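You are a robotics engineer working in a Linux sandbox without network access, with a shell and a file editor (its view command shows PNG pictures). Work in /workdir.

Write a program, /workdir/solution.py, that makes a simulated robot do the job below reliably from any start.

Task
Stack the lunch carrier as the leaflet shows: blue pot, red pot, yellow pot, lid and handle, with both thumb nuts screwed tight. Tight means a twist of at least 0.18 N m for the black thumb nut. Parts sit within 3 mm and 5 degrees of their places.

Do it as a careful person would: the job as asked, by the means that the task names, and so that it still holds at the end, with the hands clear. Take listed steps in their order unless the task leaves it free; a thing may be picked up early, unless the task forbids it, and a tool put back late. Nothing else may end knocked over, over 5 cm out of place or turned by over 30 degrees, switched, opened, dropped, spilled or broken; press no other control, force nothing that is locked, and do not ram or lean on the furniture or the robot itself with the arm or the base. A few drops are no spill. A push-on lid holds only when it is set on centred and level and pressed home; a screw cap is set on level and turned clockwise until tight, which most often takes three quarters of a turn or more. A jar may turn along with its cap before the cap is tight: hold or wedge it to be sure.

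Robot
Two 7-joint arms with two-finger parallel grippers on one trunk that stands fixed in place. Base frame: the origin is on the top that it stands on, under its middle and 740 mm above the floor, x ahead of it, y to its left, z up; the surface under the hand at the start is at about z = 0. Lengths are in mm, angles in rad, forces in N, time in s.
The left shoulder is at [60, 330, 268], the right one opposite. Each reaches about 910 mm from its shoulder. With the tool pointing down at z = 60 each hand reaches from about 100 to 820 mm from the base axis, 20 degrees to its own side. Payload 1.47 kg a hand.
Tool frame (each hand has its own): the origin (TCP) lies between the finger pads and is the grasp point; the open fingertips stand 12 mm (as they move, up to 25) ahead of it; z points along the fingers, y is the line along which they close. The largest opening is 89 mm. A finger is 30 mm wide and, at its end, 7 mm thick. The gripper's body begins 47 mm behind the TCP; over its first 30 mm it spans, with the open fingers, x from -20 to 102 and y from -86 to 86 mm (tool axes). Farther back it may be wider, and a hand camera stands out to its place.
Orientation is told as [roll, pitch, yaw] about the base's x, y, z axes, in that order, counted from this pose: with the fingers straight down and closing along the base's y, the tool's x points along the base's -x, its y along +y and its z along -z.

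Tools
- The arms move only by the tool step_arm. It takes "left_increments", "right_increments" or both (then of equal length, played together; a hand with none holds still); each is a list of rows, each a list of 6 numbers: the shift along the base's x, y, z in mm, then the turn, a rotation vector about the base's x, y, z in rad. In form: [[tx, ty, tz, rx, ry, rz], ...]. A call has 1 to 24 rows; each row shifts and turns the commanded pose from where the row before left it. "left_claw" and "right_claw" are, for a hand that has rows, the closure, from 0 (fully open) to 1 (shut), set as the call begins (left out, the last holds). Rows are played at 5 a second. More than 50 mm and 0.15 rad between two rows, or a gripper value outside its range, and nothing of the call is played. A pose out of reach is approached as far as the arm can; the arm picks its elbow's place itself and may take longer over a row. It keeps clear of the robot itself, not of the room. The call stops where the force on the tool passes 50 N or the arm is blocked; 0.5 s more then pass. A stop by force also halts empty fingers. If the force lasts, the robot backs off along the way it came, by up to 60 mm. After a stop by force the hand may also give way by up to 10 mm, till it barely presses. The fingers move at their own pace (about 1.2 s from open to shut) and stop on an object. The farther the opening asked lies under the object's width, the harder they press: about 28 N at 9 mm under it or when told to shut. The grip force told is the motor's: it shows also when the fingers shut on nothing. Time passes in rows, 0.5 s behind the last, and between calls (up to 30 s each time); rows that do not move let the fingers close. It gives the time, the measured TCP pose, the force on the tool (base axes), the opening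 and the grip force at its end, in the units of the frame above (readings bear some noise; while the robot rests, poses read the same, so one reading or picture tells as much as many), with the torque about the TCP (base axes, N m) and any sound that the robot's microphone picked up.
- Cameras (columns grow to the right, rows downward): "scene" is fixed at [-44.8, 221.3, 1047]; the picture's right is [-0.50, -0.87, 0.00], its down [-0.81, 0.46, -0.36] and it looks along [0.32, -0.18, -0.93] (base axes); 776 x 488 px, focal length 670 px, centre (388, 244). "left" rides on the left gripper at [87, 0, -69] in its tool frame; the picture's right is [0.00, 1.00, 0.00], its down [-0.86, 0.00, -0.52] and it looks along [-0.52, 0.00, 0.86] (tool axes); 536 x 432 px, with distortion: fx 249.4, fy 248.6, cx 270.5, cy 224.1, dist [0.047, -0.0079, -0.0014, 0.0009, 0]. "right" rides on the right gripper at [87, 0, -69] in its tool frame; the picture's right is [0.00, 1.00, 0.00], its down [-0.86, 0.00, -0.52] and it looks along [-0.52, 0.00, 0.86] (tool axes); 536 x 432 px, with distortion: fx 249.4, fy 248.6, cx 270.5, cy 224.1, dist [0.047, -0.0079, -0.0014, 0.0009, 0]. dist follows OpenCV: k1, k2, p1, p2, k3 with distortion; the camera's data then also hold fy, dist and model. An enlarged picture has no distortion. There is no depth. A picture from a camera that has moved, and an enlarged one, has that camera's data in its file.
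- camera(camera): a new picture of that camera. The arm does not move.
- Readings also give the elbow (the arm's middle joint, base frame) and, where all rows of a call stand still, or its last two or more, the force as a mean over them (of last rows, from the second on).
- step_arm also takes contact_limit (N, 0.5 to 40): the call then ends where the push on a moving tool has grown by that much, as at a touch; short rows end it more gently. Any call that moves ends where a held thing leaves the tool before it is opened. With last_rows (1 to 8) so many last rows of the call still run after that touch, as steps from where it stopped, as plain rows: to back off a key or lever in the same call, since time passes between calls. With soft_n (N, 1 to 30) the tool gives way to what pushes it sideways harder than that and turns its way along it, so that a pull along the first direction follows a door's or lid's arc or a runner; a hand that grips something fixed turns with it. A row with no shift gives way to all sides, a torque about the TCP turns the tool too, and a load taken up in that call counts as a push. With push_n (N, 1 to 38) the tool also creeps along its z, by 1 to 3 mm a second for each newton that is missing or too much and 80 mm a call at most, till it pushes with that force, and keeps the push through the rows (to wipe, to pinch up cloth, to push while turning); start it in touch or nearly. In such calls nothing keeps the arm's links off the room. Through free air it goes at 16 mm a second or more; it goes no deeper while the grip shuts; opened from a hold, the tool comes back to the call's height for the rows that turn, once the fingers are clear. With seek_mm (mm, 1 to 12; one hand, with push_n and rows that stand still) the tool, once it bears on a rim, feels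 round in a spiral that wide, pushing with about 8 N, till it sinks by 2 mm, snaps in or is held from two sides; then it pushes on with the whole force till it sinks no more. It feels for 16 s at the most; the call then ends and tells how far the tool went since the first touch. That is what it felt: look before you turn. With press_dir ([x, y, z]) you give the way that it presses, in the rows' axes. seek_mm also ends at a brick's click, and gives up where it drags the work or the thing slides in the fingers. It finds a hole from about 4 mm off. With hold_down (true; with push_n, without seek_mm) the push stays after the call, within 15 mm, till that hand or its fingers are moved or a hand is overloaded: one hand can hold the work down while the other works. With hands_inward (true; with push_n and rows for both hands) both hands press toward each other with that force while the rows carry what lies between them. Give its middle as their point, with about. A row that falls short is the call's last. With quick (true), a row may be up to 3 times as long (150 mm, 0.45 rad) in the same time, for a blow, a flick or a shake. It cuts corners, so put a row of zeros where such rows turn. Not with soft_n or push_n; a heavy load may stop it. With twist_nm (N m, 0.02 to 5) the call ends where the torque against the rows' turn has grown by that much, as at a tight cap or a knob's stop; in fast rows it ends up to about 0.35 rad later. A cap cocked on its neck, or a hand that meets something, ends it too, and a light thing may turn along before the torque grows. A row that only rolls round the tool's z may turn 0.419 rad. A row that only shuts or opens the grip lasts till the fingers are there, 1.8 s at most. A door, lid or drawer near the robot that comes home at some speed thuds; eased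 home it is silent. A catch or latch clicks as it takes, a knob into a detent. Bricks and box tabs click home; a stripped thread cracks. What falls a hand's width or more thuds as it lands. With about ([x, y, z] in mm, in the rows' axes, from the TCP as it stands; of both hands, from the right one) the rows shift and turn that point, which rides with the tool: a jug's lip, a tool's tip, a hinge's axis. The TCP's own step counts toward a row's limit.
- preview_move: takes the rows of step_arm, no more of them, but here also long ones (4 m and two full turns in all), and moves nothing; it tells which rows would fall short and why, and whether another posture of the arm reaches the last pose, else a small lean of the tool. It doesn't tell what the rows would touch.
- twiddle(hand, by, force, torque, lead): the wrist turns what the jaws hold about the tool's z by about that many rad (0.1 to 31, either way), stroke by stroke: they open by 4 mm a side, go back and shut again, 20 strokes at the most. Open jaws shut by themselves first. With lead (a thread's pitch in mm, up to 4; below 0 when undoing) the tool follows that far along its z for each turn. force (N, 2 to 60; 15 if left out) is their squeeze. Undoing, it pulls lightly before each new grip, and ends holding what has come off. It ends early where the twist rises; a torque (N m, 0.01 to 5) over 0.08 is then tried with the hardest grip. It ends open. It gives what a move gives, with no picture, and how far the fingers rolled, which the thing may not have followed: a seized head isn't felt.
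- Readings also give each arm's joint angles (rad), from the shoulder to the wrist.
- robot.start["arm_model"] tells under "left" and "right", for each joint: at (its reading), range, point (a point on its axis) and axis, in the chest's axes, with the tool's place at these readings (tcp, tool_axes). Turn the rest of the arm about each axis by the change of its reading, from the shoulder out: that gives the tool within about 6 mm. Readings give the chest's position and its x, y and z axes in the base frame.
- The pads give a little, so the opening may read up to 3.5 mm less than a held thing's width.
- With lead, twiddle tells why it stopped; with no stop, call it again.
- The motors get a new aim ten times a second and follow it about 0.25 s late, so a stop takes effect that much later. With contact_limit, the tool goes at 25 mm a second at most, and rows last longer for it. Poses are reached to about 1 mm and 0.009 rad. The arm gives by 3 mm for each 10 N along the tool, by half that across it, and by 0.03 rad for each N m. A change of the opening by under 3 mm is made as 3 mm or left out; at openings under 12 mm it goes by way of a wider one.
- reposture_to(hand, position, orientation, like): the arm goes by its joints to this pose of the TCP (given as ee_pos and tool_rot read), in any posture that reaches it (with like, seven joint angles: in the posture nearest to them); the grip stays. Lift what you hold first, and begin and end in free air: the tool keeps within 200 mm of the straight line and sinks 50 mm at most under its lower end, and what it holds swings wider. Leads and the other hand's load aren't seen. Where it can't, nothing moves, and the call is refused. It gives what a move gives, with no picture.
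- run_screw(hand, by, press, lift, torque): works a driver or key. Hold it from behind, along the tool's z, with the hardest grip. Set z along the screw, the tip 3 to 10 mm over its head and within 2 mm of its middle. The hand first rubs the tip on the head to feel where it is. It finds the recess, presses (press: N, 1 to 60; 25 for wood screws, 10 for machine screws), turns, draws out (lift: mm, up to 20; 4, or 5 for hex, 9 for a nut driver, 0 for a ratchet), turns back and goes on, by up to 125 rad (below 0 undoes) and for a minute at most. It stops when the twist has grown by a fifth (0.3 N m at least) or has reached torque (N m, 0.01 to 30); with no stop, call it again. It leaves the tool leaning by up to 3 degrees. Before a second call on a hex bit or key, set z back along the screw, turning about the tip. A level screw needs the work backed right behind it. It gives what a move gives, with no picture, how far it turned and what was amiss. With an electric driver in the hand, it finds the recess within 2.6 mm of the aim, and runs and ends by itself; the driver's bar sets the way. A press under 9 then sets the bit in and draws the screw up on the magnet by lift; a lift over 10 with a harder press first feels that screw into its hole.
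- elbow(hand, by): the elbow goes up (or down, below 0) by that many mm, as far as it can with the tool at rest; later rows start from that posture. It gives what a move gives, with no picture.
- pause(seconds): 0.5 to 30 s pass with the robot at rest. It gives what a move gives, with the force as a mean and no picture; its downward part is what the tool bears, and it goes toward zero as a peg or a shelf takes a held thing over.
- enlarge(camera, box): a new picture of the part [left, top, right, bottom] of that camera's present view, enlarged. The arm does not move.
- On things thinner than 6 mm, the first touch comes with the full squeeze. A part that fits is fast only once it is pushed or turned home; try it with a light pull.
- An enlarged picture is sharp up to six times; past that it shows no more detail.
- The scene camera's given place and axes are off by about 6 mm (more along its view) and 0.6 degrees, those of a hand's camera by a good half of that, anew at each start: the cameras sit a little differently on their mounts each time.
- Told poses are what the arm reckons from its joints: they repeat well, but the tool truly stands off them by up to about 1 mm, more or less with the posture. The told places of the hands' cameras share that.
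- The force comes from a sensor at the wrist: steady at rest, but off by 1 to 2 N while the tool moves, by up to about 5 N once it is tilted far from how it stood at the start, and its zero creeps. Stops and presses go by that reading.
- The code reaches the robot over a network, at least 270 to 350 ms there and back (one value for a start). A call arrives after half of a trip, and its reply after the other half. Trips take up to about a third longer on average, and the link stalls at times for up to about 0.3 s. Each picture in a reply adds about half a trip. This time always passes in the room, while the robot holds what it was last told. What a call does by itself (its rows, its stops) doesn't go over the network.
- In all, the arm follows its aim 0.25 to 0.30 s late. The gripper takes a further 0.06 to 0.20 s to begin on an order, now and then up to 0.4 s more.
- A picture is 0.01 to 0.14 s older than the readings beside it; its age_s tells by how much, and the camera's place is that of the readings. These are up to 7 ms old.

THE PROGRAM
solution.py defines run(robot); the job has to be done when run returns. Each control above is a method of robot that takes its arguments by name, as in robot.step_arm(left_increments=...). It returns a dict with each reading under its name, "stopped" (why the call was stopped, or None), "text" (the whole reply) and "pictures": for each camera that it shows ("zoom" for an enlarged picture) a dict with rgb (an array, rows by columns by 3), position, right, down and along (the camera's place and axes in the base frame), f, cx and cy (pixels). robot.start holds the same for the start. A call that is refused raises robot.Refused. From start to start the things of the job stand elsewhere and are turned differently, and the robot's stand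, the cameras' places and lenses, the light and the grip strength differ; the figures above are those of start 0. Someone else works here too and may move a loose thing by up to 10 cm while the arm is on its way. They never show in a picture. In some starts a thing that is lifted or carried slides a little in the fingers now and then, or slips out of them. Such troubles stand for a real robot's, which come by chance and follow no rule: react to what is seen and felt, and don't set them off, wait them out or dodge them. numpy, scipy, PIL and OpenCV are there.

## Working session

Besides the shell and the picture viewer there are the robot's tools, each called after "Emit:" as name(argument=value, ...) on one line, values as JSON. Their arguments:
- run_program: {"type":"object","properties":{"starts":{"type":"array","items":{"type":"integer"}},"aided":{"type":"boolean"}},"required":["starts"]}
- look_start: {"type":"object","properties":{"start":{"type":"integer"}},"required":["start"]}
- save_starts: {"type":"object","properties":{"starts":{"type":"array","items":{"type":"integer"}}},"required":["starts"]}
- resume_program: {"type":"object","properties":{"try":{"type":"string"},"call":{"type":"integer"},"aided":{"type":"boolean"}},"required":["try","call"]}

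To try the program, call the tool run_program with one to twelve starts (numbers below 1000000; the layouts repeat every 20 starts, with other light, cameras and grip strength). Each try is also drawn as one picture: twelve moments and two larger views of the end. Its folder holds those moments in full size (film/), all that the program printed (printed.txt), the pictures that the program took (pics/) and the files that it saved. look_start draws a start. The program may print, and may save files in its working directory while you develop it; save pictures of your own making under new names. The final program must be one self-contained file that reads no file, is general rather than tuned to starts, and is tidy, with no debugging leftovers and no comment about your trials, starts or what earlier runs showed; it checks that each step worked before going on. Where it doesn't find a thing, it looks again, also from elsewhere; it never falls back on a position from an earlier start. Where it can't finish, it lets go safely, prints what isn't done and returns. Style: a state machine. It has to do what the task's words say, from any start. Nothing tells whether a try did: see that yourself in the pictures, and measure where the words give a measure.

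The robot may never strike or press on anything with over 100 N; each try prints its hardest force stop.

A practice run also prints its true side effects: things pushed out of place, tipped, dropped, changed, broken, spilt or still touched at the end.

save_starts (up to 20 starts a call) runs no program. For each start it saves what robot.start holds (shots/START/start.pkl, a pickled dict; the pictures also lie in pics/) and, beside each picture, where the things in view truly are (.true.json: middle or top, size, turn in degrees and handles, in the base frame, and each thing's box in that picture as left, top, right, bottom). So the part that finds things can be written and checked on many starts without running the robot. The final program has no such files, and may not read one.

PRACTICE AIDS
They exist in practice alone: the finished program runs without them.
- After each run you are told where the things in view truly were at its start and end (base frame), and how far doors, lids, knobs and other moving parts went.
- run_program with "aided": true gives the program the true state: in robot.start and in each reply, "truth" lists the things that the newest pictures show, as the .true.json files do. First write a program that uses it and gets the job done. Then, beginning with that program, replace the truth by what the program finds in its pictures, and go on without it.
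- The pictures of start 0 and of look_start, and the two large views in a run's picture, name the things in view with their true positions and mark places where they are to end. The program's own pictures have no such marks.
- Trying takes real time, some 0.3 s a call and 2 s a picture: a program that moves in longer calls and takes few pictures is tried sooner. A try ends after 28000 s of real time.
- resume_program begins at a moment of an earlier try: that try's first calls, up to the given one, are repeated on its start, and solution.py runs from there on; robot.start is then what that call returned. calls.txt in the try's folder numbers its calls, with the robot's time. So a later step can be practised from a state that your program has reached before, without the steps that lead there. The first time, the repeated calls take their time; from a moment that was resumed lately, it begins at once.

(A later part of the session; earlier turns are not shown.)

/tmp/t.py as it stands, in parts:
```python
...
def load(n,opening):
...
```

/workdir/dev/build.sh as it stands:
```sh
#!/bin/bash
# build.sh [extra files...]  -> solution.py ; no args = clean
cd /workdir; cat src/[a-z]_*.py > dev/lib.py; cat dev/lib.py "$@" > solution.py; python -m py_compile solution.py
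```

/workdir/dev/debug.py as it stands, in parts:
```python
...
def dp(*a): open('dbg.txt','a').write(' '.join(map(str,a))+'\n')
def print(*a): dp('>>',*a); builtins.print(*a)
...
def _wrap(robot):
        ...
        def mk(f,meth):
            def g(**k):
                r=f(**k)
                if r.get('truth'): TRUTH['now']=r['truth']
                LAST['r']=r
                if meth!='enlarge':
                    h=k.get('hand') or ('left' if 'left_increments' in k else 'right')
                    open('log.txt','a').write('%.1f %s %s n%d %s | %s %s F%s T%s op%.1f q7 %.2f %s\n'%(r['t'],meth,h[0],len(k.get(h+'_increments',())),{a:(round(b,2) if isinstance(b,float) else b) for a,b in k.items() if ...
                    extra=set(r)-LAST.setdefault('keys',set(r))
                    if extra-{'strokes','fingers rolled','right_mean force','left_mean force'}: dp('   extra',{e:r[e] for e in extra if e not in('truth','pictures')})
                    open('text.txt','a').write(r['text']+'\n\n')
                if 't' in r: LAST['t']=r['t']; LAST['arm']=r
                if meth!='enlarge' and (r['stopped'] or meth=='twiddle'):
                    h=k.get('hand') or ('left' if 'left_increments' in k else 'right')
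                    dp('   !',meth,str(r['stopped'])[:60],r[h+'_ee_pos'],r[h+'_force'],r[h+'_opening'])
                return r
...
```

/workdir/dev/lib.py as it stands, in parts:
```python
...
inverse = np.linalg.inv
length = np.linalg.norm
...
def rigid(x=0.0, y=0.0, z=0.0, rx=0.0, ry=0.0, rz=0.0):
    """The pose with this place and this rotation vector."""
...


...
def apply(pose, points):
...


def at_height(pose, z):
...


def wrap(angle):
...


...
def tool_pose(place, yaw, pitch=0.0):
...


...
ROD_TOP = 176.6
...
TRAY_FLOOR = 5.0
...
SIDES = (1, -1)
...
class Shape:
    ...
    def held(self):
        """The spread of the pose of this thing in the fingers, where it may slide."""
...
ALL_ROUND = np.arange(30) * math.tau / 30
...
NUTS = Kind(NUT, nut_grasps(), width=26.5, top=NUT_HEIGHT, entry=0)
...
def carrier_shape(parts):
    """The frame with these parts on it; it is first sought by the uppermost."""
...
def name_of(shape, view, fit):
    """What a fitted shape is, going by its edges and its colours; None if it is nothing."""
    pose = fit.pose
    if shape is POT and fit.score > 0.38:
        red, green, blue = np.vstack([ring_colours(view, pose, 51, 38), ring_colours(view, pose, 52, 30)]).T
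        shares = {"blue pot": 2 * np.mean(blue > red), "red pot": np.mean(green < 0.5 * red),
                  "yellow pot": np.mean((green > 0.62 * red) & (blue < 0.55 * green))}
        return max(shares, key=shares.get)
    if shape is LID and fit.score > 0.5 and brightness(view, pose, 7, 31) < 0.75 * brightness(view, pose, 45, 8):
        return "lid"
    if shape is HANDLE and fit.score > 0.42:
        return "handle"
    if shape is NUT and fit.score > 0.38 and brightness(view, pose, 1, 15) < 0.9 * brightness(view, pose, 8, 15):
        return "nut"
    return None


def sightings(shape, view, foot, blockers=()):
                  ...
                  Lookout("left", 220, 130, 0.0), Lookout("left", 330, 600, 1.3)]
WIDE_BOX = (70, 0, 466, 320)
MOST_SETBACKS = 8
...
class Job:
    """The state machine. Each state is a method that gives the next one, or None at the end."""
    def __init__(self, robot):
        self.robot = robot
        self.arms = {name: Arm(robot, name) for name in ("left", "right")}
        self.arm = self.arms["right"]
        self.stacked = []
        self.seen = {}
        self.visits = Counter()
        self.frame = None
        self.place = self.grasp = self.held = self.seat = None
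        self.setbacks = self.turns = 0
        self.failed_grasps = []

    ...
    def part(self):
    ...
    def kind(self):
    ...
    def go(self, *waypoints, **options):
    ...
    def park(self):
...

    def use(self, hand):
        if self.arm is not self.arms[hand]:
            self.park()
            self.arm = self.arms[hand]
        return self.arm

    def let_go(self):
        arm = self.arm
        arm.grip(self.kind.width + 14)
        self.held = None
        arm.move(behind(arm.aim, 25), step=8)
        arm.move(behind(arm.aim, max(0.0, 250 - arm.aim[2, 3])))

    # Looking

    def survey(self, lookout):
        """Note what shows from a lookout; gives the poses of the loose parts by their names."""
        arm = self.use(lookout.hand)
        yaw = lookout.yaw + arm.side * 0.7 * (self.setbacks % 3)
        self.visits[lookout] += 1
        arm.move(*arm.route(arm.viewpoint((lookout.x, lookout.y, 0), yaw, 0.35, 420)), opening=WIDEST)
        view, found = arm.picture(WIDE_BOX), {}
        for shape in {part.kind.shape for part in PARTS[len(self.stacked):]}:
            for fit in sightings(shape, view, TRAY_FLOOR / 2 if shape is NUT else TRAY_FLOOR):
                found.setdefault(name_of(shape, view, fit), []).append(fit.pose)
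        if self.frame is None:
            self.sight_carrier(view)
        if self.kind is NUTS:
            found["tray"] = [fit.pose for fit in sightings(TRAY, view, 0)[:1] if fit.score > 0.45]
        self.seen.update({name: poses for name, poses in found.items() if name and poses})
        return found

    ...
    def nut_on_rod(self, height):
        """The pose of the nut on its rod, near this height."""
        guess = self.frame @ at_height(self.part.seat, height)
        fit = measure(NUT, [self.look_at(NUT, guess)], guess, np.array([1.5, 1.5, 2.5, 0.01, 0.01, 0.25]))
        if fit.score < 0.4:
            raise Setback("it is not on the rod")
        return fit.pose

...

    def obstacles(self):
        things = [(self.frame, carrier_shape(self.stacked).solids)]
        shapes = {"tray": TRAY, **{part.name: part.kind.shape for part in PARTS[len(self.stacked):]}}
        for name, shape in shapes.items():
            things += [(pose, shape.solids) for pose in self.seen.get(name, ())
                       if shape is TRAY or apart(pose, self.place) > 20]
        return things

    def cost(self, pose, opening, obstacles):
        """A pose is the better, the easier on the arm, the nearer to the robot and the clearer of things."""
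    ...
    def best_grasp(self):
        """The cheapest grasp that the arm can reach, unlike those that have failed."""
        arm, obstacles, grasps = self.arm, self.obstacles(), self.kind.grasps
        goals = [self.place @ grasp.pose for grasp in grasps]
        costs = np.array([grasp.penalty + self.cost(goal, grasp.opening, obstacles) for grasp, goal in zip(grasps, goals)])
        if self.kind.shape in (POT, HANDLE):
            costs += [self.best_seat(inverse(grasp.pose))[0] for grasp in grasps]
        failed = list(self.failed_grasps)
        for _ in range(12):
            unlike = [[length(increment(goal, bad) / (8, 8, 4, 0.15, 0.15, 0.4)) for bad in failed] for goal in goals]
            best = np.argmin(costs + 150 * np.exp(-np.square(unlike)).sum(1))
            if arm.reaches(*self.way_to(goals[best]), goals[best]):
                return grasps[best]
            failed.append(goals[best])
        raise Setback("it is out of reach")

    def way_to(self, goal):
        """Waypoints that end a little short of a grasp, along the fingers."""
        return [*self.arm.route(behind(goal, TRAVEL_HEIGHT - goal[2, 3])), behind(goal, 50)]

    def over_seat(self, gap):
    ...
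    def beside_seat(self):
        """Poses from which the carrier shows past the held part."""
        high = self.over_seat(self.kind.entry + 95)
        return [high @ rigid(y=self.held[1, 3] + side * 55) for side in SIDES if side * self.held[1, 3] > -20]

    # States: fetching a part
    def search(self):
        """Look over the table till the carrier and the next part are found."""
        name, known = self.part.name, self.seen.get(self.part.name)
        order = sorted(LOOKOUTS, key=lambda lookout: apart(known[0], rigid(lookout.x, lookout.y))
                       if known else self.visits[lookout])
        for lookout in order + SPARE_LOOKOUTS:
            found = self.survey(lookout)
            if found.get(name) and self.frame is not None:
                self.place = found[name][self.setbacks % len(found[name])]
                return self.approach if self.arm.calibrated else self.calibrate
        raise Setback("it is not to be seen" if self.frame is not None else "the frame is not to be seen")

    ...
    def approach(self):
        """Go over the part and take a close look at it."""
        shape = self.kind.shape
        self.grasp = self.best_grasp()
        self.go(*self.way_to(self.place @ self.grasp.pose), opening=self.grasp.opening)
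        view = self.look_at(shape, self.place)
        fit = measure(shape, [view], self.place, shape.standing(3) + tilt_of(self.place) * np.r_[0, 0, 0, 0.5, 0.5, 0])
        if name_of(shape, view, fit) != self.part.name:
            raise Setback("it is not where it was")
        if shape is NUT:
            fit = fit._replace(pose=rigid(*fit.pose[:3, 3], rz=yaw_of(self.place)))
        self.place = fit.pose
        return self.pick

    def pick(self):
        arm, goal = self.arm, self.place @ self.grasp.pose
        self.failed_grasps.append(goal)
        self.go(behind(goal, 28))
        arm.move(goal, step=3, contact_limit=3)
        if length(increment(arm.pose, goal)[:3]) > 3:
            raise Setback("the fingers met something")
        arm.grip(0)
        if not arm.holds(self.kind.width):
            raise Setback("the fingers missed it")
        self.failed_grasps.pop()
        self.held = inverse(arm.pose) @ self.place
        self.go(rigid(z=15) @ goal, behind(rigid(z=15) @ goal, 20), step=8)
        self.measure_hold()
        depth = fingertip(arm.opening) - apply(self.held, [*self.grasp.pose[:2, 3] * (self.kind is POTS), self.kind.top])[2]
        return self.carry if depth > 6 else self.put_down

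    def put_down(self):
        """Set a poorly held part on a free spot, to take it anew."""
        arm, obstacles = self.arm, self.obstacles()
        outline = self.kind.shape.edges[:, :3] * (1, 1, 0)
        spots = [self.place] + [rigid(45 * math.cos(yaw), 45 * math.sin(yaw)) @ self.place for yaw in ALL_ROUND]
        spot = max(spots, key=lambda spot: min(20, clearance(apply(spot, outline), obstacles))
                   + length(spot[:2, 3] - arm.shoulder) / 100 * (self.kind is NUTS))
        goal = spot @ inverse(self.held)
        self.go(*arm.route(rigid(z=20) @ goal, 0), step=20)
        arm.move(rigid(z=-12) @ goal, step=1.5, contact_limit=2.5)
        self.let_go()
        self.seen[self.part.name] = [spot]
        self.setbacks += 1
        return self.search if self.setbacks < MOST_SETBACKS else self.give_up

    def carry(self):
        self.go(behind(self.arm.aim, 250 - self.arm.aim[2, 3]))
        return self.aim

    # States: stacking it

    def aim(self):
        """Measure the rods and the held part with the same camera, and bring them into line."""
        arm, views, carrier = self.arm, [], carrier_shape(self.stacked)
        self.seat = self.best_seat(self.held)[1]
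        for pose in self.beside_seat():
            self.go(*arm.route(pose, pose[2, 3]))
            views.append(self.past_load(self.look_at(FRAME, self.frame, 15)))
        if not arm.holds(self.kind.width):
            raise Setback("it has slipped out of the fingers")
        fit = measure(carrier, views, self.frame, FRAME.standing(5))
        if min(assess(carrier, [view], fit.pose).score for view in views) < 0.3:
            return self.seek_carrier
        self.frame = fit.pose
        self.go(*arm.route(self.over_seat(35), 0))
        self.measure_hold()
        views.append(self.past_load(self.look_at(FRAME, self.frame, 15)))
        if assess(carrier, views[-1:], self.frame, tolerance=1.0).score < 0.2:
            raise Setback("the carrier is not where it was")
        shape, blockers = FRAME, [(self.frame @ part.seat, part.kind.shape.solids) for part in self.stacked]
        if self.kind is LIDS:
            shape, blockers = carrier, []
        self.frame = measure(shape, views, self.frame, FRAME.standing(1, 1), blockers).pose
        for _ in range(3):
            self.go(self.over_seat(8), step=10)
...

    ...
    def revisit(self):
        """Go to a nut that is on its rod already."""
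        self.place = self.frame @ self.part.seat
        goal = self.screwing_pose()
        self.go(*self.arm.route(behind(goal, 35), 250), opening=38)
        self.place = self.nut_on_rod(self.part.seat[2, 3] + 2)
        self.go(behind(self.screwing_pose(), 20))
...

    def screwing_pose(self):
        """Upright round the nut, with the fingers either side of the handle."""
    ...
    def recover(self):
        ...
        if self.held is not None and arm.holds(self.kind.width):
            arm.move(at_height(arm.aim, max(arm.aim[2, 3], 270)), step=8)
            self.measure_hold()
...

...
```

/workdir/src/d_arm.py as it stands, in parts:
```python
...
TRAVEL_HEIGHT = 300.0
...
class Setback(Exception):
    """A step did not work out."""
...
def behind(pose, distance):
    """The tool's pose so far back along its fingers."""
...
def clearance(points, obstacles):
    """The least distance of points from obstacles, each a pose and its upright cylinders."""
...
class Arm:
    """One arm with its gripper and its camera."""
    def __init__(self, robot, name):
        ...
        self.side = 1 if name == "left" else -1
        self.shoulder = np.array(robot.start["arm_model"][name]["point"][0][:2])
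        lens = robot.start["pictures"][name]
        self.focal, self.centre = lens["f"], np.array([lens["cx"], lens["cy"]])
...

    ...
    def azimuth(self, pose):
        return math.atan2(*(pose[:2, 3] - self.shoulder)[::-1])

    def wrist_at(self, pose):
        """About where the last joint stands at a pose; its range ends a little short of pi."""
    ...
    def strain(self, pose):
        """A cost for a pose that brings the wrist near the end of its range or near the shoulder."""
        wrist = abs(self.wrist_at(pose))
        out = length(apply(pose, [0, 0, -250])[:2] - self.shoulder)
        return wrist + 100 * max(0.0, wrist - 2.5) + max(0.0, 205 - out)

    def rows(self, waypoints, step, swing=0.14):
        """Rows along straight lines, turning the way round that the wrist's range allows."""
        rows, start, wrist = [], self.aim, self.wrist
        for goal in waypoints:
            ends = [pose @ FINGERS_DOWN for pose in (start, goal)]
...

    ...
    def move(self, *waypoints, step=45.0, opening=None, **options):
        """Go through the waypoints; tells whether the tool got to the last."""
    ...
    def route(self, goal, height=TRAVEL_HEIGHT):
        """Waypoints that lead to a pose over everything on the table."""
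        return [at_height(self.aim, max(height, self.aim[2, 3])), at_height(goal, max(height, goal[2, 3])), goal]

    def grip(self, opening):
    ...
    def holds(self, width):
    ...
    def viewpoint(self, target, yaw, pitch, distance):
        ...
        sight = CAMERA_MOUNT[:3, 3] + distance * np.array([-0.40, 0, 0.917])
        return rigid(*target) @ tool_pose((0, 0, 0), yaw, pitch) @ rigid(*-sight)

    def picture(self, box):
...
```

```bash
cd /workdir && ls shots | head -30; python - <<'E'
import json,glob,math,numpy as np
for s in range(20):
    T={}
    for f in glob.glob(f'shots/{s}/pics/*.true.json'):
        d=json.load(open(f)); d=d if isinstance(d,list) else d.get('things',d)
        for t in d: T[t['name']]=t
    if s==0: print(list(T)); print([T[k] for k in T if 'frame' in k])
    fr=[T[k] for k in T if 'frame' in k]
    if not fr: print(s,'none'); continue
    c=fr[0].get('centre') or fr[0].get('middle'); yaw=math.radians(fr[0]['yaw'])
    rods=[np.array(c[:2])+k*74*np.array([math.cos(yaw),math.sin(yaw)]) for k in (1,-1)]
    print(s,np.round(c[:2]),round(fr[0]['yaw']),'R',[int(np.hypot(*(r-(60,-330)))) for r in rods],'L',[int(np.hypot(*(r-(60,330)))) for r in rods],[np.round(T[k].get('centre'))[:2].tolist() for k in T if 'nut' in k])
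E
```

```text
0
1
10
11
12
13
14
15
16
17
18
19
2
3
4
5
6
7
8
9
['lunch carrier frame', 'blue lunch pot', 'red lunch pot', 'yellow lunch pot', 'white lunch pot lid', 'carrying handle', 'black thumb nut', 'lunch carrier leaflet', 'brown parts tray']
[{'name': 'lunch carrier frame', 'centre': [363.0, 185.0, 88.0], 'size': [168.0, 120.0, 176.0], 'yaw': -141.0, 'tilt': 0, 'foot_top_z': [0.0, 177.0], 'box': [149, 0, 320, 212]}]
0 [363. 185.] -141 R [528, 667] L [311, 373] [[290.0, -126.0]]
1 [400. 204.] 168 R [611, 662] L [289, 435] [[130.0, -80.0]]
2 [385. 207.] -66 R [588, 672] L [403, 300] [[166.0, -167.0]]
3 [379. 109.] -101 R [476, 610] L [423, 364] [[296.0, -196.0]]
4 [387. 158.] 27 R [653, 524] L [416, 332] [[196.0, -211.0]]
5 [414. 177.] 0 R [663, 579] L [454, 319] [[249.0, -242.0]]
6 [364. 128.] 177 R [516, 590] L [303, 430] [[242.0, -203.0]]
7 [312. 148.] 11 R [589, 497] L [365, 265] [[320.0, -155.0]]
8 [350.  96.] 22 R [578, 455] L [413, 342] [[183.0, -218.0]]
9 [339. 104.] -179 R [478, 560] L [306, 418] [[189.0, -274.0]]
10 [319. 157.] 97 R [613, 492] L [269, 364] [[138.0, -172.0]]
11 [412. 153.] 4 R [647, 552] L [459, 332] [[61.0, -175.0]]
12 [337. 147.] 35 R [619, 485] L [365, 312] [[73.0, -231.0]]
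13 [351. 151.] -6 R [597, 534] L [409, 276] [[77.0, -196.0]]
14 [273. 158.] -165 R [489, 581] L [237, 322] [[315.0, -264.0]]
15 [421. 153.] -53 R [586, 627] L [469, 337] [[179.0, -112.0]]
16 [291. 117.] 175 R [479, 535] L [259, 375] [[292.0, -152.0]]
17 [406.  98.] -132 R [476, 624] L [412, 433] [[265.0, -250.0]]
18 [285. 118.] -4 R [534, 477] L [369, 256] [[266.0, -206.0]]
19 [415. 151.] 176 R [561, 640] L [330, 466] [[202.0, -169.0]]
```

```bash
cd /workdir
python - <<'E'
import json,glob,math,numpy as np,pickle
for s in range(20):
    N=set()
    for f in glob.glob(f'shots/{s}/pics/*.true.json'):
        d=json.load(open(f)); d=d if isinstance(d,list) else d.get('things',d)
        for t in d:
            if 'nut' in t['name']: N.add(('n',)+tuple(int(c) for c in t['centre']))
            if 'tray' in t['name']: N.add(('T',)+tuple(int(c) for c in t['centre'][:2])+(int(t['yaw']),))
    print(s,sorted(N))
E
cat > dev/x_probe.py <<'E'
def run(robot):
    job=Job(robot); arm=job.use('left')
    arm.move(*arm.route(tool_pose((330,200,320),-0.4+1.5)))
    print('q7',arm.wrist)
    for x in (380,300,240,180,120,70):
        row=''
        for y in (50,0,-50,-100,-150,-200,-250,-300):
            c=''
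            for w in (-2.2,-1.0,0.3,1.6):
                az=math.atan2(y-330,x-60); g=tool_pose((x,y,30),az+math.pi+w)
                rows=arm.rows([*arm.route(behind(g,220),250),g],150,0.5)
                t=robot.preview_move(left_increments=rows)['text']
                c+='.' if 'every row is in reach' in t else 'B' if 'body' in t else 'S' if 'stretched' in t else 'A' if 'other arm' in t else '?'
                if c[-1]=='?': last=t
            row+=c+' '
        print(x,row)
    try: print(last[:400])
    except Exception: pass
E
dev/build.sh dev/x_probe.py
```

```text
0 [('T', 349, 474, -82), ('T', 355, -87, -91), ('n', 185, -162, 8), ('n', 290, -126, 13)]
1 [('T', 356, 453, -85), ('T', 370, -65, -90), ('n', 130, -80, 8), ('n', 344, -213, 8)]
2 [('T', 362, 469, -94), ('T', 370, -65, -90), ('n', 166, -167, 8), ('n', 258, -157, 13)]
3 [('T', 357, 356, -91), ('T', 367, -163, -88), ('n', 124, -175, 8), ('n', 296, -196, 13)]
4 [('T', 354, 417, -95), ('T', 359, -135, -87), ('n', 196, -211, 8), ('n', 285, -199, 13)]
5 [('T', 346, 401, -88), ('T', 360, -124, -86), ('n', 82, -115, 8), ('n', 249, -242, 13)]
6 [('T', 352, 382, -95), ('T', 370, -115, -90), ('n', 242, -203, 13)]
7 [('T', 343, 402, -87), ('T', 370, -115, -90), ('n', 320, -155, 13)]
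8 [('T', 344, 368, -90), ('T', 373, -168, -90), ('n', 183, -218, 8), ('n', 268, -218, 13)]
9 [('T', 299, 358, -98), ('T', 320, -165, -90), ('n', 189, -274, 13)]
10 [('T', 345, 428, -88), ('T', 370, -115, -90), ('n', 138, -172, 8), ('n', 246, -171, 13)]
11 [('T', 350, 430, -85), ('T', 370, -115, -90), ('n', 61, -175, 8), ('n', 142, -134, 8)]
12 [('T', 302, 401, -86), ('T', 320, -115, -90), ('n', 73, -231, 8), ('n', 76, -162, 8)]
13 [('T', 354, 397, -85), ('T', 370, -115, -90), ('n', 77, -196, 8), ('n', 154, -154, 8)]
14 [('T', 340, 439, -95), ('T', 370, -115, -90), ('n', 162, -170, 8), ('n', 315, -264, 8)]
15 [('T', 358, 419, -94), ('T', 370, -115, -90), ('n', 179, -112, 8), ('n', 181, -230, 8)]
16 [('T', 293, 429, -81), ('T', 320, -115, -90), ('n', 144, -112, 8), ('n', 292, -152, 13)]
17 [('T', 342, 384, -91), ('T', 370, -165, -90), ('n', 192, -204, 8), ('n', 265, -250, 13)]
18 [('T', 342, 419, -90), ('T', 370, -115, -90), ('n', 266, -206, 13), ('n', 320, -155, 13)]
19 [('T', 356, 397, -95), ('T', 370, -115, -90), ('n', 202, -169, 8), ('n', 348, -164, 13)]
```

Emit:
run_program(starts=[20], aided=true)

```text
start 20: the program ran to its end; ended at 76 s after 194 calls; force stops 0; side effects: none; picture: runs/018_start20/film.png
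truly, at the start (base frame, mm): lunch carrier frame middle [363.0, 185.0, 88.0], turned -141.0 degrees; blue lunch pot middle [421.0, 484.0, 27.0], turned -82.0 degrees; red lunch pot middle [428.0, -59.0, 27.0], turned -91.0 degrees; yellow lunch pot middle [276.0, 464.0, 27.0], turned -82.0 degrees; white lunch pot lid middle [281.0, -27.0, 21.0], turned -91.0 degrees; carrying handle middle [372.0, -186.0, 41.0], turned -1.0 degrees; black thumb nut middle [185.0, -162.0, 8.0], turned -170.0 degrees; black thumb nut middle [290.0, -126.0, 13.0], turned 79.0 degrees; lunch carrier leaflet middle [635.0, 192.0, 133.0], turned -91.0 degrees; brown parts tray middle [355.0, -87.0, 9.0], turned -91.0 degrees; brown parts tray middle [349.0, 474.0, 7.0], turned -82.0 degrees
truly, at the end (base frame, mm): lunch carrier frame middle [363.0, 185.0, 88.0], turned -141.0 degrees; blue lunch pot middle [421.0, 484.0, 27.0], turned -82.0 degrees; red lunch pot middle [428.0, -59.0, 27.0], turned -91.0 degrees; yellow lunch pot middle [276.0, 464.0, 27.0], turned -82.0 degrees; white lunch pot lid middle [281.0, -27.0, 21.0], turned -91.0 degrees; carrying handle middle [372.0, -186.0, 41.0], turned -1.0 degrees; black thumb nut middle [185.0, -162.0, 8.0], turned -170.0 degrees; black thumb nut middle [290.0, -126.0, 13.0], turned 79.0 degrees; lunch carrier leaflet middle [635.0, 192.0, 133.0], turned -91.0 degrees; brown parts tray middle [349.0, 474.0, 7.0], turned -82.0 degrees; brown parts tray middle [355.0, -87.0, 9.0], turned -91.0 degrees
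q7 -1.361
380 .... .... .... .... .... .... .... SSSS 
300 .... .... .... .... .... .... .... .... 
240 .... .... .... .... .... .... .... .... 
180 .... .... .... .... .... .A.. BAA. AAAA 
120 .... .... .... .... .A.. AAAA AAAA AAAA 
70 BBB. BBBB BB.B .... AAAA AAAA AAAA AAAA
```

```bash
cd /workdir && python - <<'E'
import re
p='src/d_arm.py'; s=open(p).read()
s=s.replace('''        self.shoulder = np.array(robot.start["arm_model"][name]["point"][0][:2])
''','''        model = robot.start["arm_model"][name]
        shoulder, elbow, wrist, flange = (np.array(model["point"][joint]) for joint in (0, 3, 4, 6))
        self.shoulder = shoulder + robot.start["chest position"]
        self.span = 0.97 * (length(elbow - shoulder) + length(wrist - elbow))
        fingers = (model["tcp"] - flange) / length(model["tcp"] - flange)
        self.wrist_back, self.wrist_aside = (model["tcp"] - wrist) @ fingers, length(np.cross(flange - wrist, fingers))
''')
s=s.replace('''        return math.atan2(*(pose[:2, 3] - self.shoulder)[::-1])
''','''        x, y, _ = pose[:3, 3] - self.shoulder
        return math.atan2(y, x)

    def distance(self, pose):
        return length(pose[:2, 3] - self.shoulder[:2])

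    def stretch(self, pose):
        """By how much a pose lies beyond the arm's easy reach."""
        x, y, z = apply(inverse(behind(pose, self.wrist_back)), self.shoulder)
        return math.hypot(math.hypot(x, y) - self.wrist_aside, z) - self.span

    def drawn_in(self, pose):
        """The pose, brought toward the shoulder till it is in reach."""
        for _ in range(3):
            pose = rigid(*(self.shoulder - pose[:3, 3])[:2] * max(0.0, self.stretch(pose)) / self.distance(pose)) @ pose
        return pose
''')
s=s.replace('''        """A cost for a pose that brings the wrist near the end of its range or near the shoulder."""
        wrist = abs(self.wrist_at(pose))
        out = length(apply(pose, [0, 0, -250])[:2] - self.shoulder)
        return wrist + 100 * max(0.0, wrist - 2.5) + max(0.0, 205 - out)
''','''        """A cost for a pose near the end of the wrist's range, near the shoulder or far from it."""
        wrist, cramp = abs(self.wrist_at(pose)), 205 - self.distance(behind(pose, self.wrist_back))
        return wrist + 100 * max(0.0, wrist - 2.5) + max(0.0, cramp) + 3 * max(0.0, self.stretch(pose))
''')
s=s.replace('''        rows, start, wrist = [], self.aim, self.wrist
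''','''        rows, start = [], self.aim
        wrist = self.wrist + wrap(self.wrist_at(start) - self.wrist)
''')
s=s.replace('''        return [at_height(self.aim, max(height, self.aim[2, 3])), at_height(goal, max(height, goal[2, 3])), goal]
''','''        return [self.drawn_in(at_height(pose, max(height, pose[2, 3]))) for pose in (self.aim, goal)] + [goal]

    def withdrawn(self):
        """The pose back along the fingers at which they are over everything on the table."""
        return self.drawn_in(behind(self.aim, max(0.0, 250 - self.aim[2, 3])))
''')
s=s.replace('''        return rigid(*target) @ tool_pose((0, 0, 0), yaw, pitch) @ rigid(*-sight)
''','''        return self.drawn_in(rigid(*target) @ tool_pose((0, 0, 0), yaw, pitch) @ rigid(*-sight))
''')
open(p,'w').write(s)

p='src/f_job.py'; s=open(p).read()
s=s.replace('''WIDE_BOX =''','''SHARED_SPOTS = [(x, y) for x in range(220, 341, 30) for y in range(-130, -9, 30)]
WIDE_BOX =''')
s=s.replace('''    def use(self, hand):
        if self.arm is not self.arms[hand]:
            self.park()
            self.arm = self.arms[hand]
        return self.arm
''','''    def use(self, arm):
        if arm is not self.arm:
            self.park()
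            self.arm = arm
        return arm
''')
s=s.replace("arm = self.use(lookout.hand)","arm = self.use(self.arms[lookout.hand])")
s=s.replace('''        arm.move(behind(arm.aim, max(0.0, 250 - arm.aim[2, 3])))
''','''        arm.move(arm.withdrawn())
''')
s=s.replace('''    def obstacles(self):''','''    def serves(self, arm):
        """Whether a hand can bring the part over its seat."""
        return arm.stretch(tool_pose(at_height(self.frame @ self.part.seat, ROD_TOP + 100)[:3, 3], 0)) < 0

    def hands_for(self, place):
        """Both hands: first one that can stack the part, else that on its side of the carrier."""
        return sorted(self.arms.values(), key=lambda arm: (not self.serves(arm), arm.side * (self.frame - place)[1, 3]))

    def obstacles(self):''')
s=s.replace('''        """The cheapest grasp that the arm can reach, unlike those that have failed."""''','''        """The cheapest grasp that the arm can reach, unlike those that have failed; None if it reaches none."""''')
s=s.replace('''        raise Setback("it is out of reach")

    def way_to''','''        return None

    def way_to''')
s=s.replace('''        return [*self.arm.route(behind(goal, TRAVEL_HEIGHT - goal[2, 3])), behind(goal, 50)]
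''','''        high = self.arm.drawn_in(behind(goal, max(50.0, TRAVEL_HEIGHT - goal[2, 3])))
        return [*self.arm.route(high), behind(goal, 50)]
''')
s=s.replace('''        return [high @ rigid(y=self.held[1, 3] + side * 55) for side in SIDES if side * self.held[1, 3] > -20]
''','''        return [self.arm.drawn_in(high @ rigid(y=self.held[1, 3] + side * 55))
                for side in SIDES if side * self.held[1, 3] > -20]
''')
s=s.replace('''                self.place = found[name][self.setbacks % len(found[name])]
                return self.approach if self.arm.calibrated else self.calibrate
''','''                places = sorted(found[name], key=lambda place: self.hands_for(place)[0].distance(place))
                self.place = places[self.setbacks // 2 % len(places)]
                return self.approach
''')
s=s.replace('''        """Go over the part and take a close look at it."""
        shape = self.kind.shape
        self.grasp = self.best_grasp()
''','''        """Choose the hand and the grasp, go over the part and take a close look at it."""
        shape = self.kind.shape
        for arm in self.hands_for(self.place):
            self.use(arm)
            self.grasp = self.best_grasp()
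            if self.grasp:
                break
        else:
            raise Setback("it is out of reach")
        if not arm.calibrated:
            return self.calibrate
''')
s=s.replace('''        return self.carry if depth > 6 else self.put_down
''','''        self.go(arm.withdrawn())
        return self.aim if depth > 6 else self.put_down
''')
a=s.index('    def put_down(self):'); b=s.index('    # States: stacking it')
s=s[:a]+'''    def put_down(self):
        """Set the part down to take it anew: where it was, or on a free spot that both hands reach."""
        arm, obstacles, spots = self.arm, self.obstacles(), [self.place]
        if self.kind is NUTS or not self.serves(arm):
            spots = [rigid(x, y, TRAY_FLOOR, rz=yaw) for x, y in SHARED_SPOTS for yaw in ALL_ROUND[::5]]
        outline = self.kind.shape.edges[:, :3] * (1, 1, 0)
        self.place = min(spots, key=lambda spot: self.cost(spot @ inverse(self.held), self.kind.width, obstacles)
                         + max(0.0, 45 - clearance(apply(spot, outline), obstacles)))
        self.set_down()
        self.seen[self.part.name] = [self.place]
        self.setbacks += 1
        return self.approach if self.setbacks < MOST_SETBACKS else self.give_up

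'''+s[b:]
s=s.replace('''        arm, views, carrier = self.arm, [], carrier_shape(self.stacked)
''','''        arm, views, carrier = self.arm, [], carrier_shape(self.stacked)
        if not self.serves(arm):
            return self.put_down
''')
s=s.replace('''    # Looking
''','''    def set_down(self):
        """Let the held part down on its place till it bears, and let go."""
        goal = self.place @ inverse(self.held)
        self.go(*self.arm.route(rigid(z=15) @ goal, 250))
        self.arm.move(rigid(z=-15) @ goal, step=1.5, contact_limit=2.5)
        self.let_go()

    # Looking
''')
s=s.replace('''        arm = self.arm
        if self.held is not None and arm.holds(self.kind.width):
            goal = self.place @ inverse(self.held)
            arm.move(*arm.route(rigid(z=20) @ goal))
            arm.move(rigid(z=-12) @ goal, step=1.5, contact_limit=2.5)
        self.let_go()
''','''        if self.held is not None and self.arm.holds(self.kind.width):
            self.set_down()
        else:
            self.let_go()
''')
s=s.replace('''        self.place = self.frame @ self.part.seat
        goal = self.screwing_pose()
        self.go(*self.arm.route(behind(goal, 35), 250), opening=38)
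''','''        self.place = self.frame @ self.part.seat
        arm = self.use(self.arm if self.serves(self.arm) else self.hands_for(self.place)[0])
        self.go(*arm.route(behind(self.screwing_pose(), 40), 250), opening=38)
''')
s=s.replace("np.array([1.5, 1.5, 2.5, 0.01, 0.01, 0.25])","np.array([2, 2, 2.5, 0.01, 0.01, 0.25])")
s=s.replace("arm.move(at_height(arm.aim, max(arm.aim[2, 3], 270)), step=8)","arm.move(arm.drawn_in(at_height(arm.aim, max(arm.aim[2, 3], 270))), step=8)")
open(p,'w').write(s)

p='dev/debug.py'; s=open(p).read()
s=s.replace("""                    if extra-{'strokes','fingers rolled','right_mean force','left_mean force'}: dp('   extra',{e:r[e] for e in extra if e not in('truth','pictures')})""","""                    extra={e for e in extra if not e.startswith(('stopped in','strokes','fingers rolled','truth','pictures')) and 'mean force' not in e and 'joints allow' not in e}
                    if extra: dp('   extra',{e:r[e] for e in extra})""")
open(p,'w').write(s)
E
grep -n "carry\b\|self.shoulder\|arm.shoulder" src/*.py; dev/build.sh dev/debug.py; python - <<'E'
import sys; sys.path.insert(0,'/workdir/dev')
from lib import *
import pickle
class R: start=pickle.load(open('/workdir/runs/017_start20/start.pkl','rb'))
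a=Arm(R,'right'); print(a.shoulder,a.span,a.wrist_back,a.wrist_aside,[round(a.stretch(tool_pose((60+r,-330,z),0)),1) for r,z in((650,298),(650,277),(680,200),(712,60))], a.drawn_in(tool_pose((500,250,300),1))[:3,3])
E
```

```text
src/d_arm.py:52:        self.shoulder = shoulder + robot.start["chest position"]
src/d_arm.py:80:        x, y, _ = pose[:3, 3] - self.shoulder
src/d_arm.py:84:        return length(pose[:2, 3] - self.shoulder[:2])
src/d_arm.py:88:        x, y, z = apply(inverse(behind(pose, self.wrist_back)), self.shoulder)
src/d_arm.py:94:            pose = rigid(*(self.shoulder - pose[:3, 3])[:2] * max(0.0, self.stretch(pose)) / self.distance(pose)) @ pose
[  60.  -330.   268.2] 629.4353519982662 246.7013272913174 76.14811299501979 [np.float64(7.6), np.float64(-1.3), np.float64(0.2), np.float64(7.6)] [447.23126504 180.44121301 300.        ]
```

Emit:
run_program(starts=[20,29], aided=true)

```text
start 20: the program ran to its end; ended at 1486 s after 795 calls; force stops 0; side effects: none; picture: runs/019_start20/film.png
truly, at the start (base frame, mm): lunch carrier frame middle [363.0, 185.0, 88.0], turned -141.0 degrees; blue lunch pot middle [421.0, 484.0, 27.0], turned -82.0 degrees; red lunch pot middle [428.0, -59.0, 27.0], turned -91.0 degrees; yellow lunch pot middle [276.0, 464.0, 27.0], turned -82.0 degrees; white lunch pot lid middle [281.0, -27.0, 21.0], turned -91.0 degrees; carrying handle middle [372.0, -186.0, 41.0], turned -1.0 degrees; black thumb nut middle [185.0, -162.0, 8.0], turned -170.0 degrees; black thumb nut middle [290.0, -126.0, 13.0], turned 79.0 degrees; lunch carrier leaflet middle [635.0, 192.0, 133.0], turned -91.0 degrees; brown parts tray middle [355.0, -87.0, 9.0], turned -91.0 degrees; brown parts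 tray middle [349.0, 474.0, 7.0], turned -82.0 degrees
truly, at the end (base frame, mm): lunch carrier frame middle [361.0, 188.0, 88.0], turned -141.0 degrees; blue lunch pot middle [359.0, 188.0, 28.0], turned -141.0 degrees; red lunch pot middle [361.0, 188.0, 68.0], turned -141.0 degrees; yellow lunch pot middle [360.0, 187.0, 108.0], turned -142.0 degrees; white lunch pot lid middle [360.0, 187.0, 140.0], turned 159.0 degrees; carrying handle middle [360.0, 188.0, 162.0], turned 39.0 degrees; black thumb nut middle [418.0, 234.0, 169.0], turned 137.0 degrees; black thumb nut middle [303.0, 141.0, 170.0], turned 105.0 degrees; brown parts tray middle [349.0, 474.0, 7.0], turned -82.0 degrees
red pot: the hand did not get where it was to go
[0.0, 0.09, 0.1, 0.06, 0.1, 0.11, 0.12, 0.1, 0.09, 0.05, -0.03, 0.08, 0.11, 0.1, 0.13, 0.14, 0.15, 0.13, 0.15, 0.17, 0.17, 0.2, 0.2, 0.22, 0.25, 0.22]
[0.0, 0.17, 0.17, 0.19, 0.17, 0.22, 0.21, 0.24, 0.33]
[0.0, 0.01, 0.04, 0.03, 0.03, 0.04, 0.04, 0.04, 0.04, 0.04, 0.01, 0.04, 0.04, 0.04, 0.06, 0.05, 0.06, 0.04, 0.04, 0.04, 0.05, 0.04, 0.05, 0.05, 0.05, 0.06]
[0.0, 0.04, 0.04, 0.05, 0.06, 0.06, 0.06, 0.06, 0.09, 0.06, 0.06, 0.06, 0.08, 0.07, 0.06, 0.06, 0.06, 0.06, 0.06, 0.07, 0.06, 0.07, 0.08, 0.07, 0.09, 0.07]
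[0.0, 0.05, 0.04, 0.06, 0.03, 0.06, 0.09, 0.08, 0.07, 0.08, 0.1, 0.07, 0.08, 0.08, 0.09, 0.11, 0.08, 0.06, 0.05, 0.04, 0.05, 0.09, 0.07, 0.07, 0.03, 0.09]
[0.0, 0.07, 0.07, 0.09, 0.09, 0.09, 0.1, 0.1, 0.09, 0.09, 0.1, 0.08, 0.09, 0.1, 0.11, 0.13, 0.1, 0.13, 0.12, 0.1, 0.09, 0.13, 0.11, 0.12, 0.11, 0.14]
[0.0, 0.05, 0.07, 0.04, -0.03, 0.04, 0.12, 0.12, 0.11, 0.11, 0.15, 0.17, 0.17, 0.16, 0.13, 0.2, 0.19, 0.14, 0.14, 0.14, 0.12, 0.13, 0.18, 0.15, 0.19, 0.13]
[0.0, 0.04, 0.16, 0.15, 0.19, 0.15, 0.14, 0.17, 0.16, 0.16, 0.15, 0.15, 0.12, 0.22, 0.15, 0.19, 0.13, 0.19, 0.23, 0.22, 0.26, 0.2, 0.23, 0.23, 0.25, 0.19]
[0.0, 0.22, 0.26, 0.21, 0.29, 0.29]
[0.0, 0.35, 0.28]
nut: it is stuck above the handle
nut: it is not to be seen
nut: it is not to be seen
nut: it is not to be seen
nut: it is not to be seen
nut: it is not to be seen
nut: it is not to be seen
nut: it is not to be seen
Not done: nut

start 29: the program ran to its end; ended at 581 s after 280 calls; force stops 0; side effects: none; picture: runs/019_start29/film.png
truly, at the start (base frame, mm): lunch carrier frame middle [339.0, 104.0, 88.0], turned -179.0 degrees; blue lunch pot middle [371.0, 349.0, 27.0], turned -98.0 degrees; red lunch pot middle [393.0, -135.0, 27.0], turned -90.0 degrees; yellow lunch pot middle [226.0, 368.0, 27.0], turned -98.0 degrees; white lunch pot lid middle [245.0, -107.0, 21.0], turned -90.0 degrees; carrying handle middle [340.0, -263.0, 41.0], turned 0.0 degrees; black thumb nut middle [189.0, -274.0, 13.0], turned -116.0 degrees; black thumb nut middle [76.0, -235.0, 8.0], turned -71.0 degrees; lunch carrier leaflet middle [585.0, 95.0, 133.0], turned -90.0 degrees; brown parts tray middle [320.0, -165.0, 9.0], turned -90.0 degrees; brown parts tray middle [299.0, 358.0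, 7.0], turned -98.0 degrees
truly, at the end (base frame, mm): lunch carrier frame middle [350.0, 102.0, 88.0], turned -180.0 degrees; blue lunch pot middle [350.0, 103.0, 28.0], turned 0.0 degrees; red lunch pot middle [349.0, 102.0, 68.0], turned 1.0 degrees; yellow lunch pot middle [350.0, 103.0, 108.0], turned -180.0 degrees; white lunch pot lid middle [350.0, 103.0, 140.0], turned 162.0 degrees; carrying handle middle [350.0, 102.0, 162.0], turned -180.0 degrees; black thumb nut middle [189.0, -274.0, 13.0], turned -116.0 degrees; black thumb nut middle [69.0, -225.0, 8.0], turned -43.0 degrees; brown parts tray middle [299.0, 358.0, 7.0], turned -98.0 degrees
blue pot: it met a rod's tip
nut: it did not go onto the rod
nut: it does not show in the fingers
nut: the hand did not get where it was to go
nut: the hand did not get where it was to go
nut: the hand did not get where it was to go
nut: the hand did not get where it was to go
nut: the hand did not get where it was to go
nut: the hand did not get where it was to go
Not done: nut, nut, nut
```

```bash
cd /workdir; grep -n "" runs/019_start20/dbg.txt | sed -n '/search nut/,$p' | grep -v "^[0-9]*:   slid" | cut -c1-170 | head -150
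```

```text
139:373s search nut
140:379s approach nut
141:   m51 NUT [ 185.  -161.6    1.2]/154.5/t0.0 sc 0.71 n 121  [185,-162,8]/-170/t0 [290,-126,13]/79/t0
142:   true frame [362,185,88]/-141/t0 part [185,-162,8]/-170/t0 [290,-126,13]/79/t0
143:392s pick nut
144:   m52 NUT [ 184.8 -162.4   37.1]/154.5/t2.2 sc 0.62 n 116  [186,-163,43]/-169/t0 [290,-126,13]/79/t0
146:403s aim nut
147:   m53 carrier [361.7 182.9   0.8]/40.5/t0.4 sc 0.42 n 666 [0.47, 0.37] 
148:   m54 NUT [417.6 232.2 212.1]/-162.0/t1.8 sc 0.61 n 115  [418,232,218]/-126/t2 [290,-126,13]/79/t0
150:   m55 FRAME [361.9 184.6   0.5]/38.8/t0.3 sc 0.42 n 129 [0.44, 0.47, 0.32] 
151:   m56 NUT [419.2 231.7 184.8]/-164.3/t0.4 sc 0.61 n 115  [419,232,191]/-129/t1 [290,-126,13]/79/t0
153:   true frame [362,185,88]/-141/t0 part [419,232,191]/-129/t1 [290,-126,13]/79/t0
154:422s start_nut nut
155:   ! step_arm stopped in row 14 (left hand): the force on the tool changed [419.0, 231.9, 196.7] [0.3, 0.1, -0.2] 27.2
156:   m57 NUT [419.7 231.8 169.1]/-163.6/t0.2 sc 0.59 n 115  [420,232,176]/-128/t0 [290,-126,13]/79/t0
158:429s screw nut
159:   m58 NUT [419.7 231.8 169.1]/52.0/t0.1 sc 0.62 n 123  [420,232,176]/-128/t0 [290,-126,13]/79/t0
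160:461s screw nut
161:   m59 NUT [420.6 232.9 168.2]/52.8/t0.2 sc 0.65 n 123  [421,233,175]/-127/t0 [290,-126,13]/79/t0
162:485s screw nut
163:   m60 NUT [420.2 234.  167.2]/53.5/t0.2 sc 0.67 n 123  [420,234,174]/-127/t0 [290,-126,13]/79/t0
164:510s screw nut
165:   m61 NUT [419.8 234.9 165.9]/23.7/t0.2 sc 0.67 n 122  [420,234,173]/-120/t0 [290,-126,13]/79/t0
166:533s screw nut
167:   m62 NUT [419.4 235.8 165.3]/24.6/t0.2 sc 0.67 n 122  [419,235,172]/-119/t0 [290,-126,13]/79/t0
168:558s screw nut
169:   m63 NUT [418.8 236.8 164.3]/25.3/t0.2 sc 0.69 n 122  [419,236,171]/-119/t0 [290,-126,13]/79/t0
170:580s screw nut
171:   m64 NUT [418.3 237.7 163.4]/25.3/t0.2 sc 0.70 n 122  [418,237,170]/-119/t0 [290,-126,13]/79/t0
172:   ! step_arm stopped in row 3 (left hand): the torque grew by the amount  [417.8, 238.0, 192.8] [-0.7, -0.6, -0.1] 25.8
173:586s tighten nut
174:   m65 NUT [418.  238.2 163.2]/37.9/t0.2 sc 0.69 n 123  [418,238,169]/-142/t0 [290,-126,13]/79/t0
175:>> [0.0, 0.09, 0.1, 0.06, 0.1, 0.11, 0.12, 0.1, 0.09, 0.05, -0.03, 0.08, 0.11, 0.1, 0.13, 0.14, 0.15, 0.13, 0.15, 0.17, 0.17, 0.2, 0.2, 0.22, 0.25, 0.22]
176:620s tighten nut
177:   m66 NUT [418.4 238.2 163.3]/52.8/t0.2 sc 0.69 n 123  [418,238,169]/161/t0 [290,-126,13]/79/t0
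178:>> [0.0, 0.17, 0.17, 0.19, 0.17, 0.22, 0.21, 0.24, 0.33]
179:   m67 NUT [418.  238.4 163. ]/30.3/t0.2 sc 0.67 n 122  [418,238,169]/138/t0 [290,-126,13]/79/t0
180:642s search nut
181:651s approach nut
182:   m68 NUT [ 289.7 -125.7    6.3]/151.2/t0.0 sc 0.73 n 121  [418,238,169]/138/t0 [290,-126,13]/79/t0
183:   true frame [363,189,88]/-138/t0 part [418,238,169]/138/t0 [290,-126,13]/79/t0
184:660s pick nut
185:   m69 NUT [ 288.4 -124.6   42. ]/151.5/t2.2 sc 0.67 n 115  [418,238,169]/138/t0 [288,-125,48]/80/t0
187:671s aim nut
188:   m70 carrier [362.5 187.    1.2]/40.6/t0.2 sc 0.44 n 642 [0.41, 0.47] 
189:   m71 NUT [304.4 140.5 212.5]/125.5/t1.1 sc 0.64 n 115  [418,238,169]/138/t0 [304,140,218]/53/t2
191:   m72 FRAME [362.4 188.4   1.1]/41.6/t0.1 sc 0.48 n 130 [0.52, 0.47, 0.44] 
192:   m73 NUT [306.2 140.4 185.6]/124.6/t0.7 sc 0.64 n 116  [418,238,169]/138/t0 [306,140,191]/53/t2
194:   true frame [363,189,88]/-138/t0 part [418,238,169]/138/t0 [306,140,191]/53/t2
195:686s start_nut nut
196:   ! step_arm stopped in row 8 (right hand): the force on the tool changed [306.8, 141.5, 203.9] [0.4, 0.2, 0.7] 27.2
197:   extra {'the right tool went since the first touch': [0.2, -1.3, -7.1]}
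198:   ! step_arm stopped in row 3 (right hand): it sank and bears again, or i [307.3, 140.0, 196.3] [0.3, 1.0, 0.7] 26.9
199:   m74 NUT [307.  139.8 169.5]/127.4/t1.3 sc 0.59 n 115  [418,237,169]/138/t0 [307,140,176]/57/t0
201:695s screw nut
202:   m75 NUT [307.1 139.6 169.4]/56.7/t0.1 sc 0.65 n 123  [418,237,169]/138/t0 [307,140,176]/57/t0
203:720s screw nut
204:   m76 NUT [307.  139.6 168.2]/56.2/t0.1 sc 0.69 n 123  [418,237,169]/138/t0 [307,140,175]/56/t0
205:744s screw nut
206:   m77 NUT [307.  139.5 167.2]/55.6/t0.1 sc 0.68 n 123  [418,237,169]/138/t0 [307,140,174]/56/t0
207:768s screw nut
208:   m78 NUT [307.  139.6 166.3]/57.6/t0.1 sc 0.68 n 123  [418,237,169]/138/t0 [307,139,173]/58/t0
209:793s screw nut
210:   m79 NUT [306.9 139.6 165.5]/27.1/t0.1 sc 0.69 n 123  [418,237,169]/138/t0 [307,139,172]/63/t0
211:   ! step_arm stopped in row 4 (right hand): the torque grew by the amount [306.6, 139.4, 194.3] [-0.8, 0.7, 0.5] 27.5
212:812s tighten nut
213:   m80 NUT [307.1 139.6 164.7]/41.6/t0.1 sc 0.68 n 123  [418,237,169]/139/t0 [307,139,171]/-174/t0
214:>> [0.0, 0.01, 0.04, 0.03, 0.03, 0.04, 0.04, 0.04, 0.04, 0.04, 0.01, 0.04, 0.04, 0.04, 0.06, 0.05, 0.06, 0.04, 0.04, 0.04, 0.05, 0.04, 0.05, 0.05, 0.05, 0.06]
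215:845s screw nut
216:   m81 NUT [307.2 139.2 164.6]/46.8/t0.1 sc 0.68 n 123  [418,237,169]/139/t0 [307,139,171]/119/t0
217:   ! step_arm stopped in row 3 (right hand): the torque grew by the amount [306.4, 138.9, 193.9] [-1.3, 1.1, 0.3] 27.9
218:852s tighten nut
219:   m82 NUT [307.2 139.4 164.4]/61.1/t0.1 sc 0.69 n 122  [418,237,169]/139/t0 [307,139,171]/97/t0
220:>> [0.0, 0.04, 0.04, 0.05, 0.06, 0.06, 0.06, 0.06, 0.09, 0.06, 0.06, 0.06, 0.08, 0.07, 0.06, 0.06, 0.06, 0.06, 0.06, 0.07, 0.06, 0.07, 0.08, 0.07, 0.09, 0.07]
221:886s screw nut
222:   m83 NUT [307.1 139.4 164.2]/26.5/t0.1 sc 0.69 n 122  [418,237,169]/139/t0 [307,139,170]/27/t0
223:   ! step_arm stopped in row 3 (right hand): the torque grew by the amount [306.8, 139.4, 194.0] [-0.9, 0.3, 0.3] 27.5
224:893s tighten nut
225:   m84 NUT [306.9 139.3 164.3]/50.3/t0.1 sc 0.67 n 123  [418,237,169]/139/t0 [307,139,170]/14/t0
226:>> [0.0, 0.05, 0.04, 0.06, 0.03, 0.06, 0.09, 0.08, 0.07, 0.08, 0.1, 0.07, 0.08, 0.08, 0.09, 0.11, 0.08, 0.06, 0.05, 0.04, 0.05, 0.09, 0.07, 0.07, 0.03, 0.09]
227:929s tighten nut
228:   m85 NUT [306.9 139.4 164. ]/55.5/t0.0 sc 0.67 n 123  [418,237,169]/139/t0 [307,139,170]/-52/t0
229:>> [0.0, 0.07, 0.07, 0.09, 0.09, 0.09, 0.1, 0.1, 0.09, 0.09, 0.1, 0.08, 0.09, 0.1, 0.11, 0.13, 0.1, 0.13, 0.12, 0.1, 0.09, 0.13, 0.11, 0.12, 0.11, 0.14]
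230:963s tighten nut
231:   m86 NUT [307.  139.5 163.9]/56.9/t0.1 sc 0.68 n 122  [418,237,169]/139/t0 [307,139,170]/-123/t0
232:>> [0.0, 0.05, 0.07, 0.04, -0.03, 0.04, 0.12, 0.12, 0.11, 0.11, 0.15, 0.17, 0.17, 0.16, 0.13, 0.2, 0.19, 0.14, 0.14, 0.14, 0.12, 0.13, 0.18, 0.15, 0.19, 0.13]
233:1000s tighten nut
234:   m87 NUT [307.  138.  163.6]/35.8/t0.1 sc 0.70 n 122  [418,237,169]/139/t0 [307,138,170]/180/t0
235:>> [0.0, 0.04, 0.16, 0.15, 0.19, 0.15, 0.14, 0.17, 0.16, 0.16, 0.15, 0.15, 0.12, 0.22, 0.15, 0.19, 0.13, 0.19, 0.23, 0.22, 0.26, 0.2, 0.23, 0.23, 0.25, 0.19]
236:1034s tighten nut
237:   m88 NUT [306.9 138.3 163.4]/44.5/t0.1 sc 0.69 n 123  [418,237,169]/139/t0 [307,138,170]/117/t0
238:>> [0.0, 0.22, 0.26, 0.21, 0.29, 0.29]
239:   m89 NUT [306.9 138.4 163.2]/35.9/t0.1 sc 0.70 n 122  [418,236,169]/139/t0 [307,138,170]/108/t0
240:1053s revisit nut
241:   m90 NUT [417.9 236.9 163.5]/31.5/t0.1 sc 0.72 n 121  [418,236,169]/139/t0 [307,138,170]/108/t0
242:1066s tighten nut
243:   m91 NUT [417.9 237.  163.3]/31.4/t0.2 sc 0.66 n 123  [418,236,169]/139/t0 [307,138,170]/108/t0
244:>> [0.0, 0.35, 0.28]
245:   m92 NUT [418.4 234.8 163.3]/28.9/t0.1 sc 0.68 n 122  [418,234,169]/137/t0 [303,141,170]/105/t0
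246:>> nut: it is stuck above the handle
247:1075s recover nut
248:1081s search nut
249:>> nut: it is not to be seen
250:1135s recover nut
251:1142s search nut
252:>> nut: it is not to be seen
253:1191s recover nut
254:1198s search nut
255:>> nut: it is not to be seen
256:1252s recover nut
257:1259s search nut
258:>> nut: it is not to be seen
259:1307s recover nut
260:1314s search nut
261:>> nut: it is not to be seen
262:1361s recover nut
263:1368s search nut
264:>> nut: it is not to be seen
265:1422s recover nut
266:1428s search nut
267:>> nut: it is not to be seen
268:1477s give_up nut
269:>> Not done: nut
```

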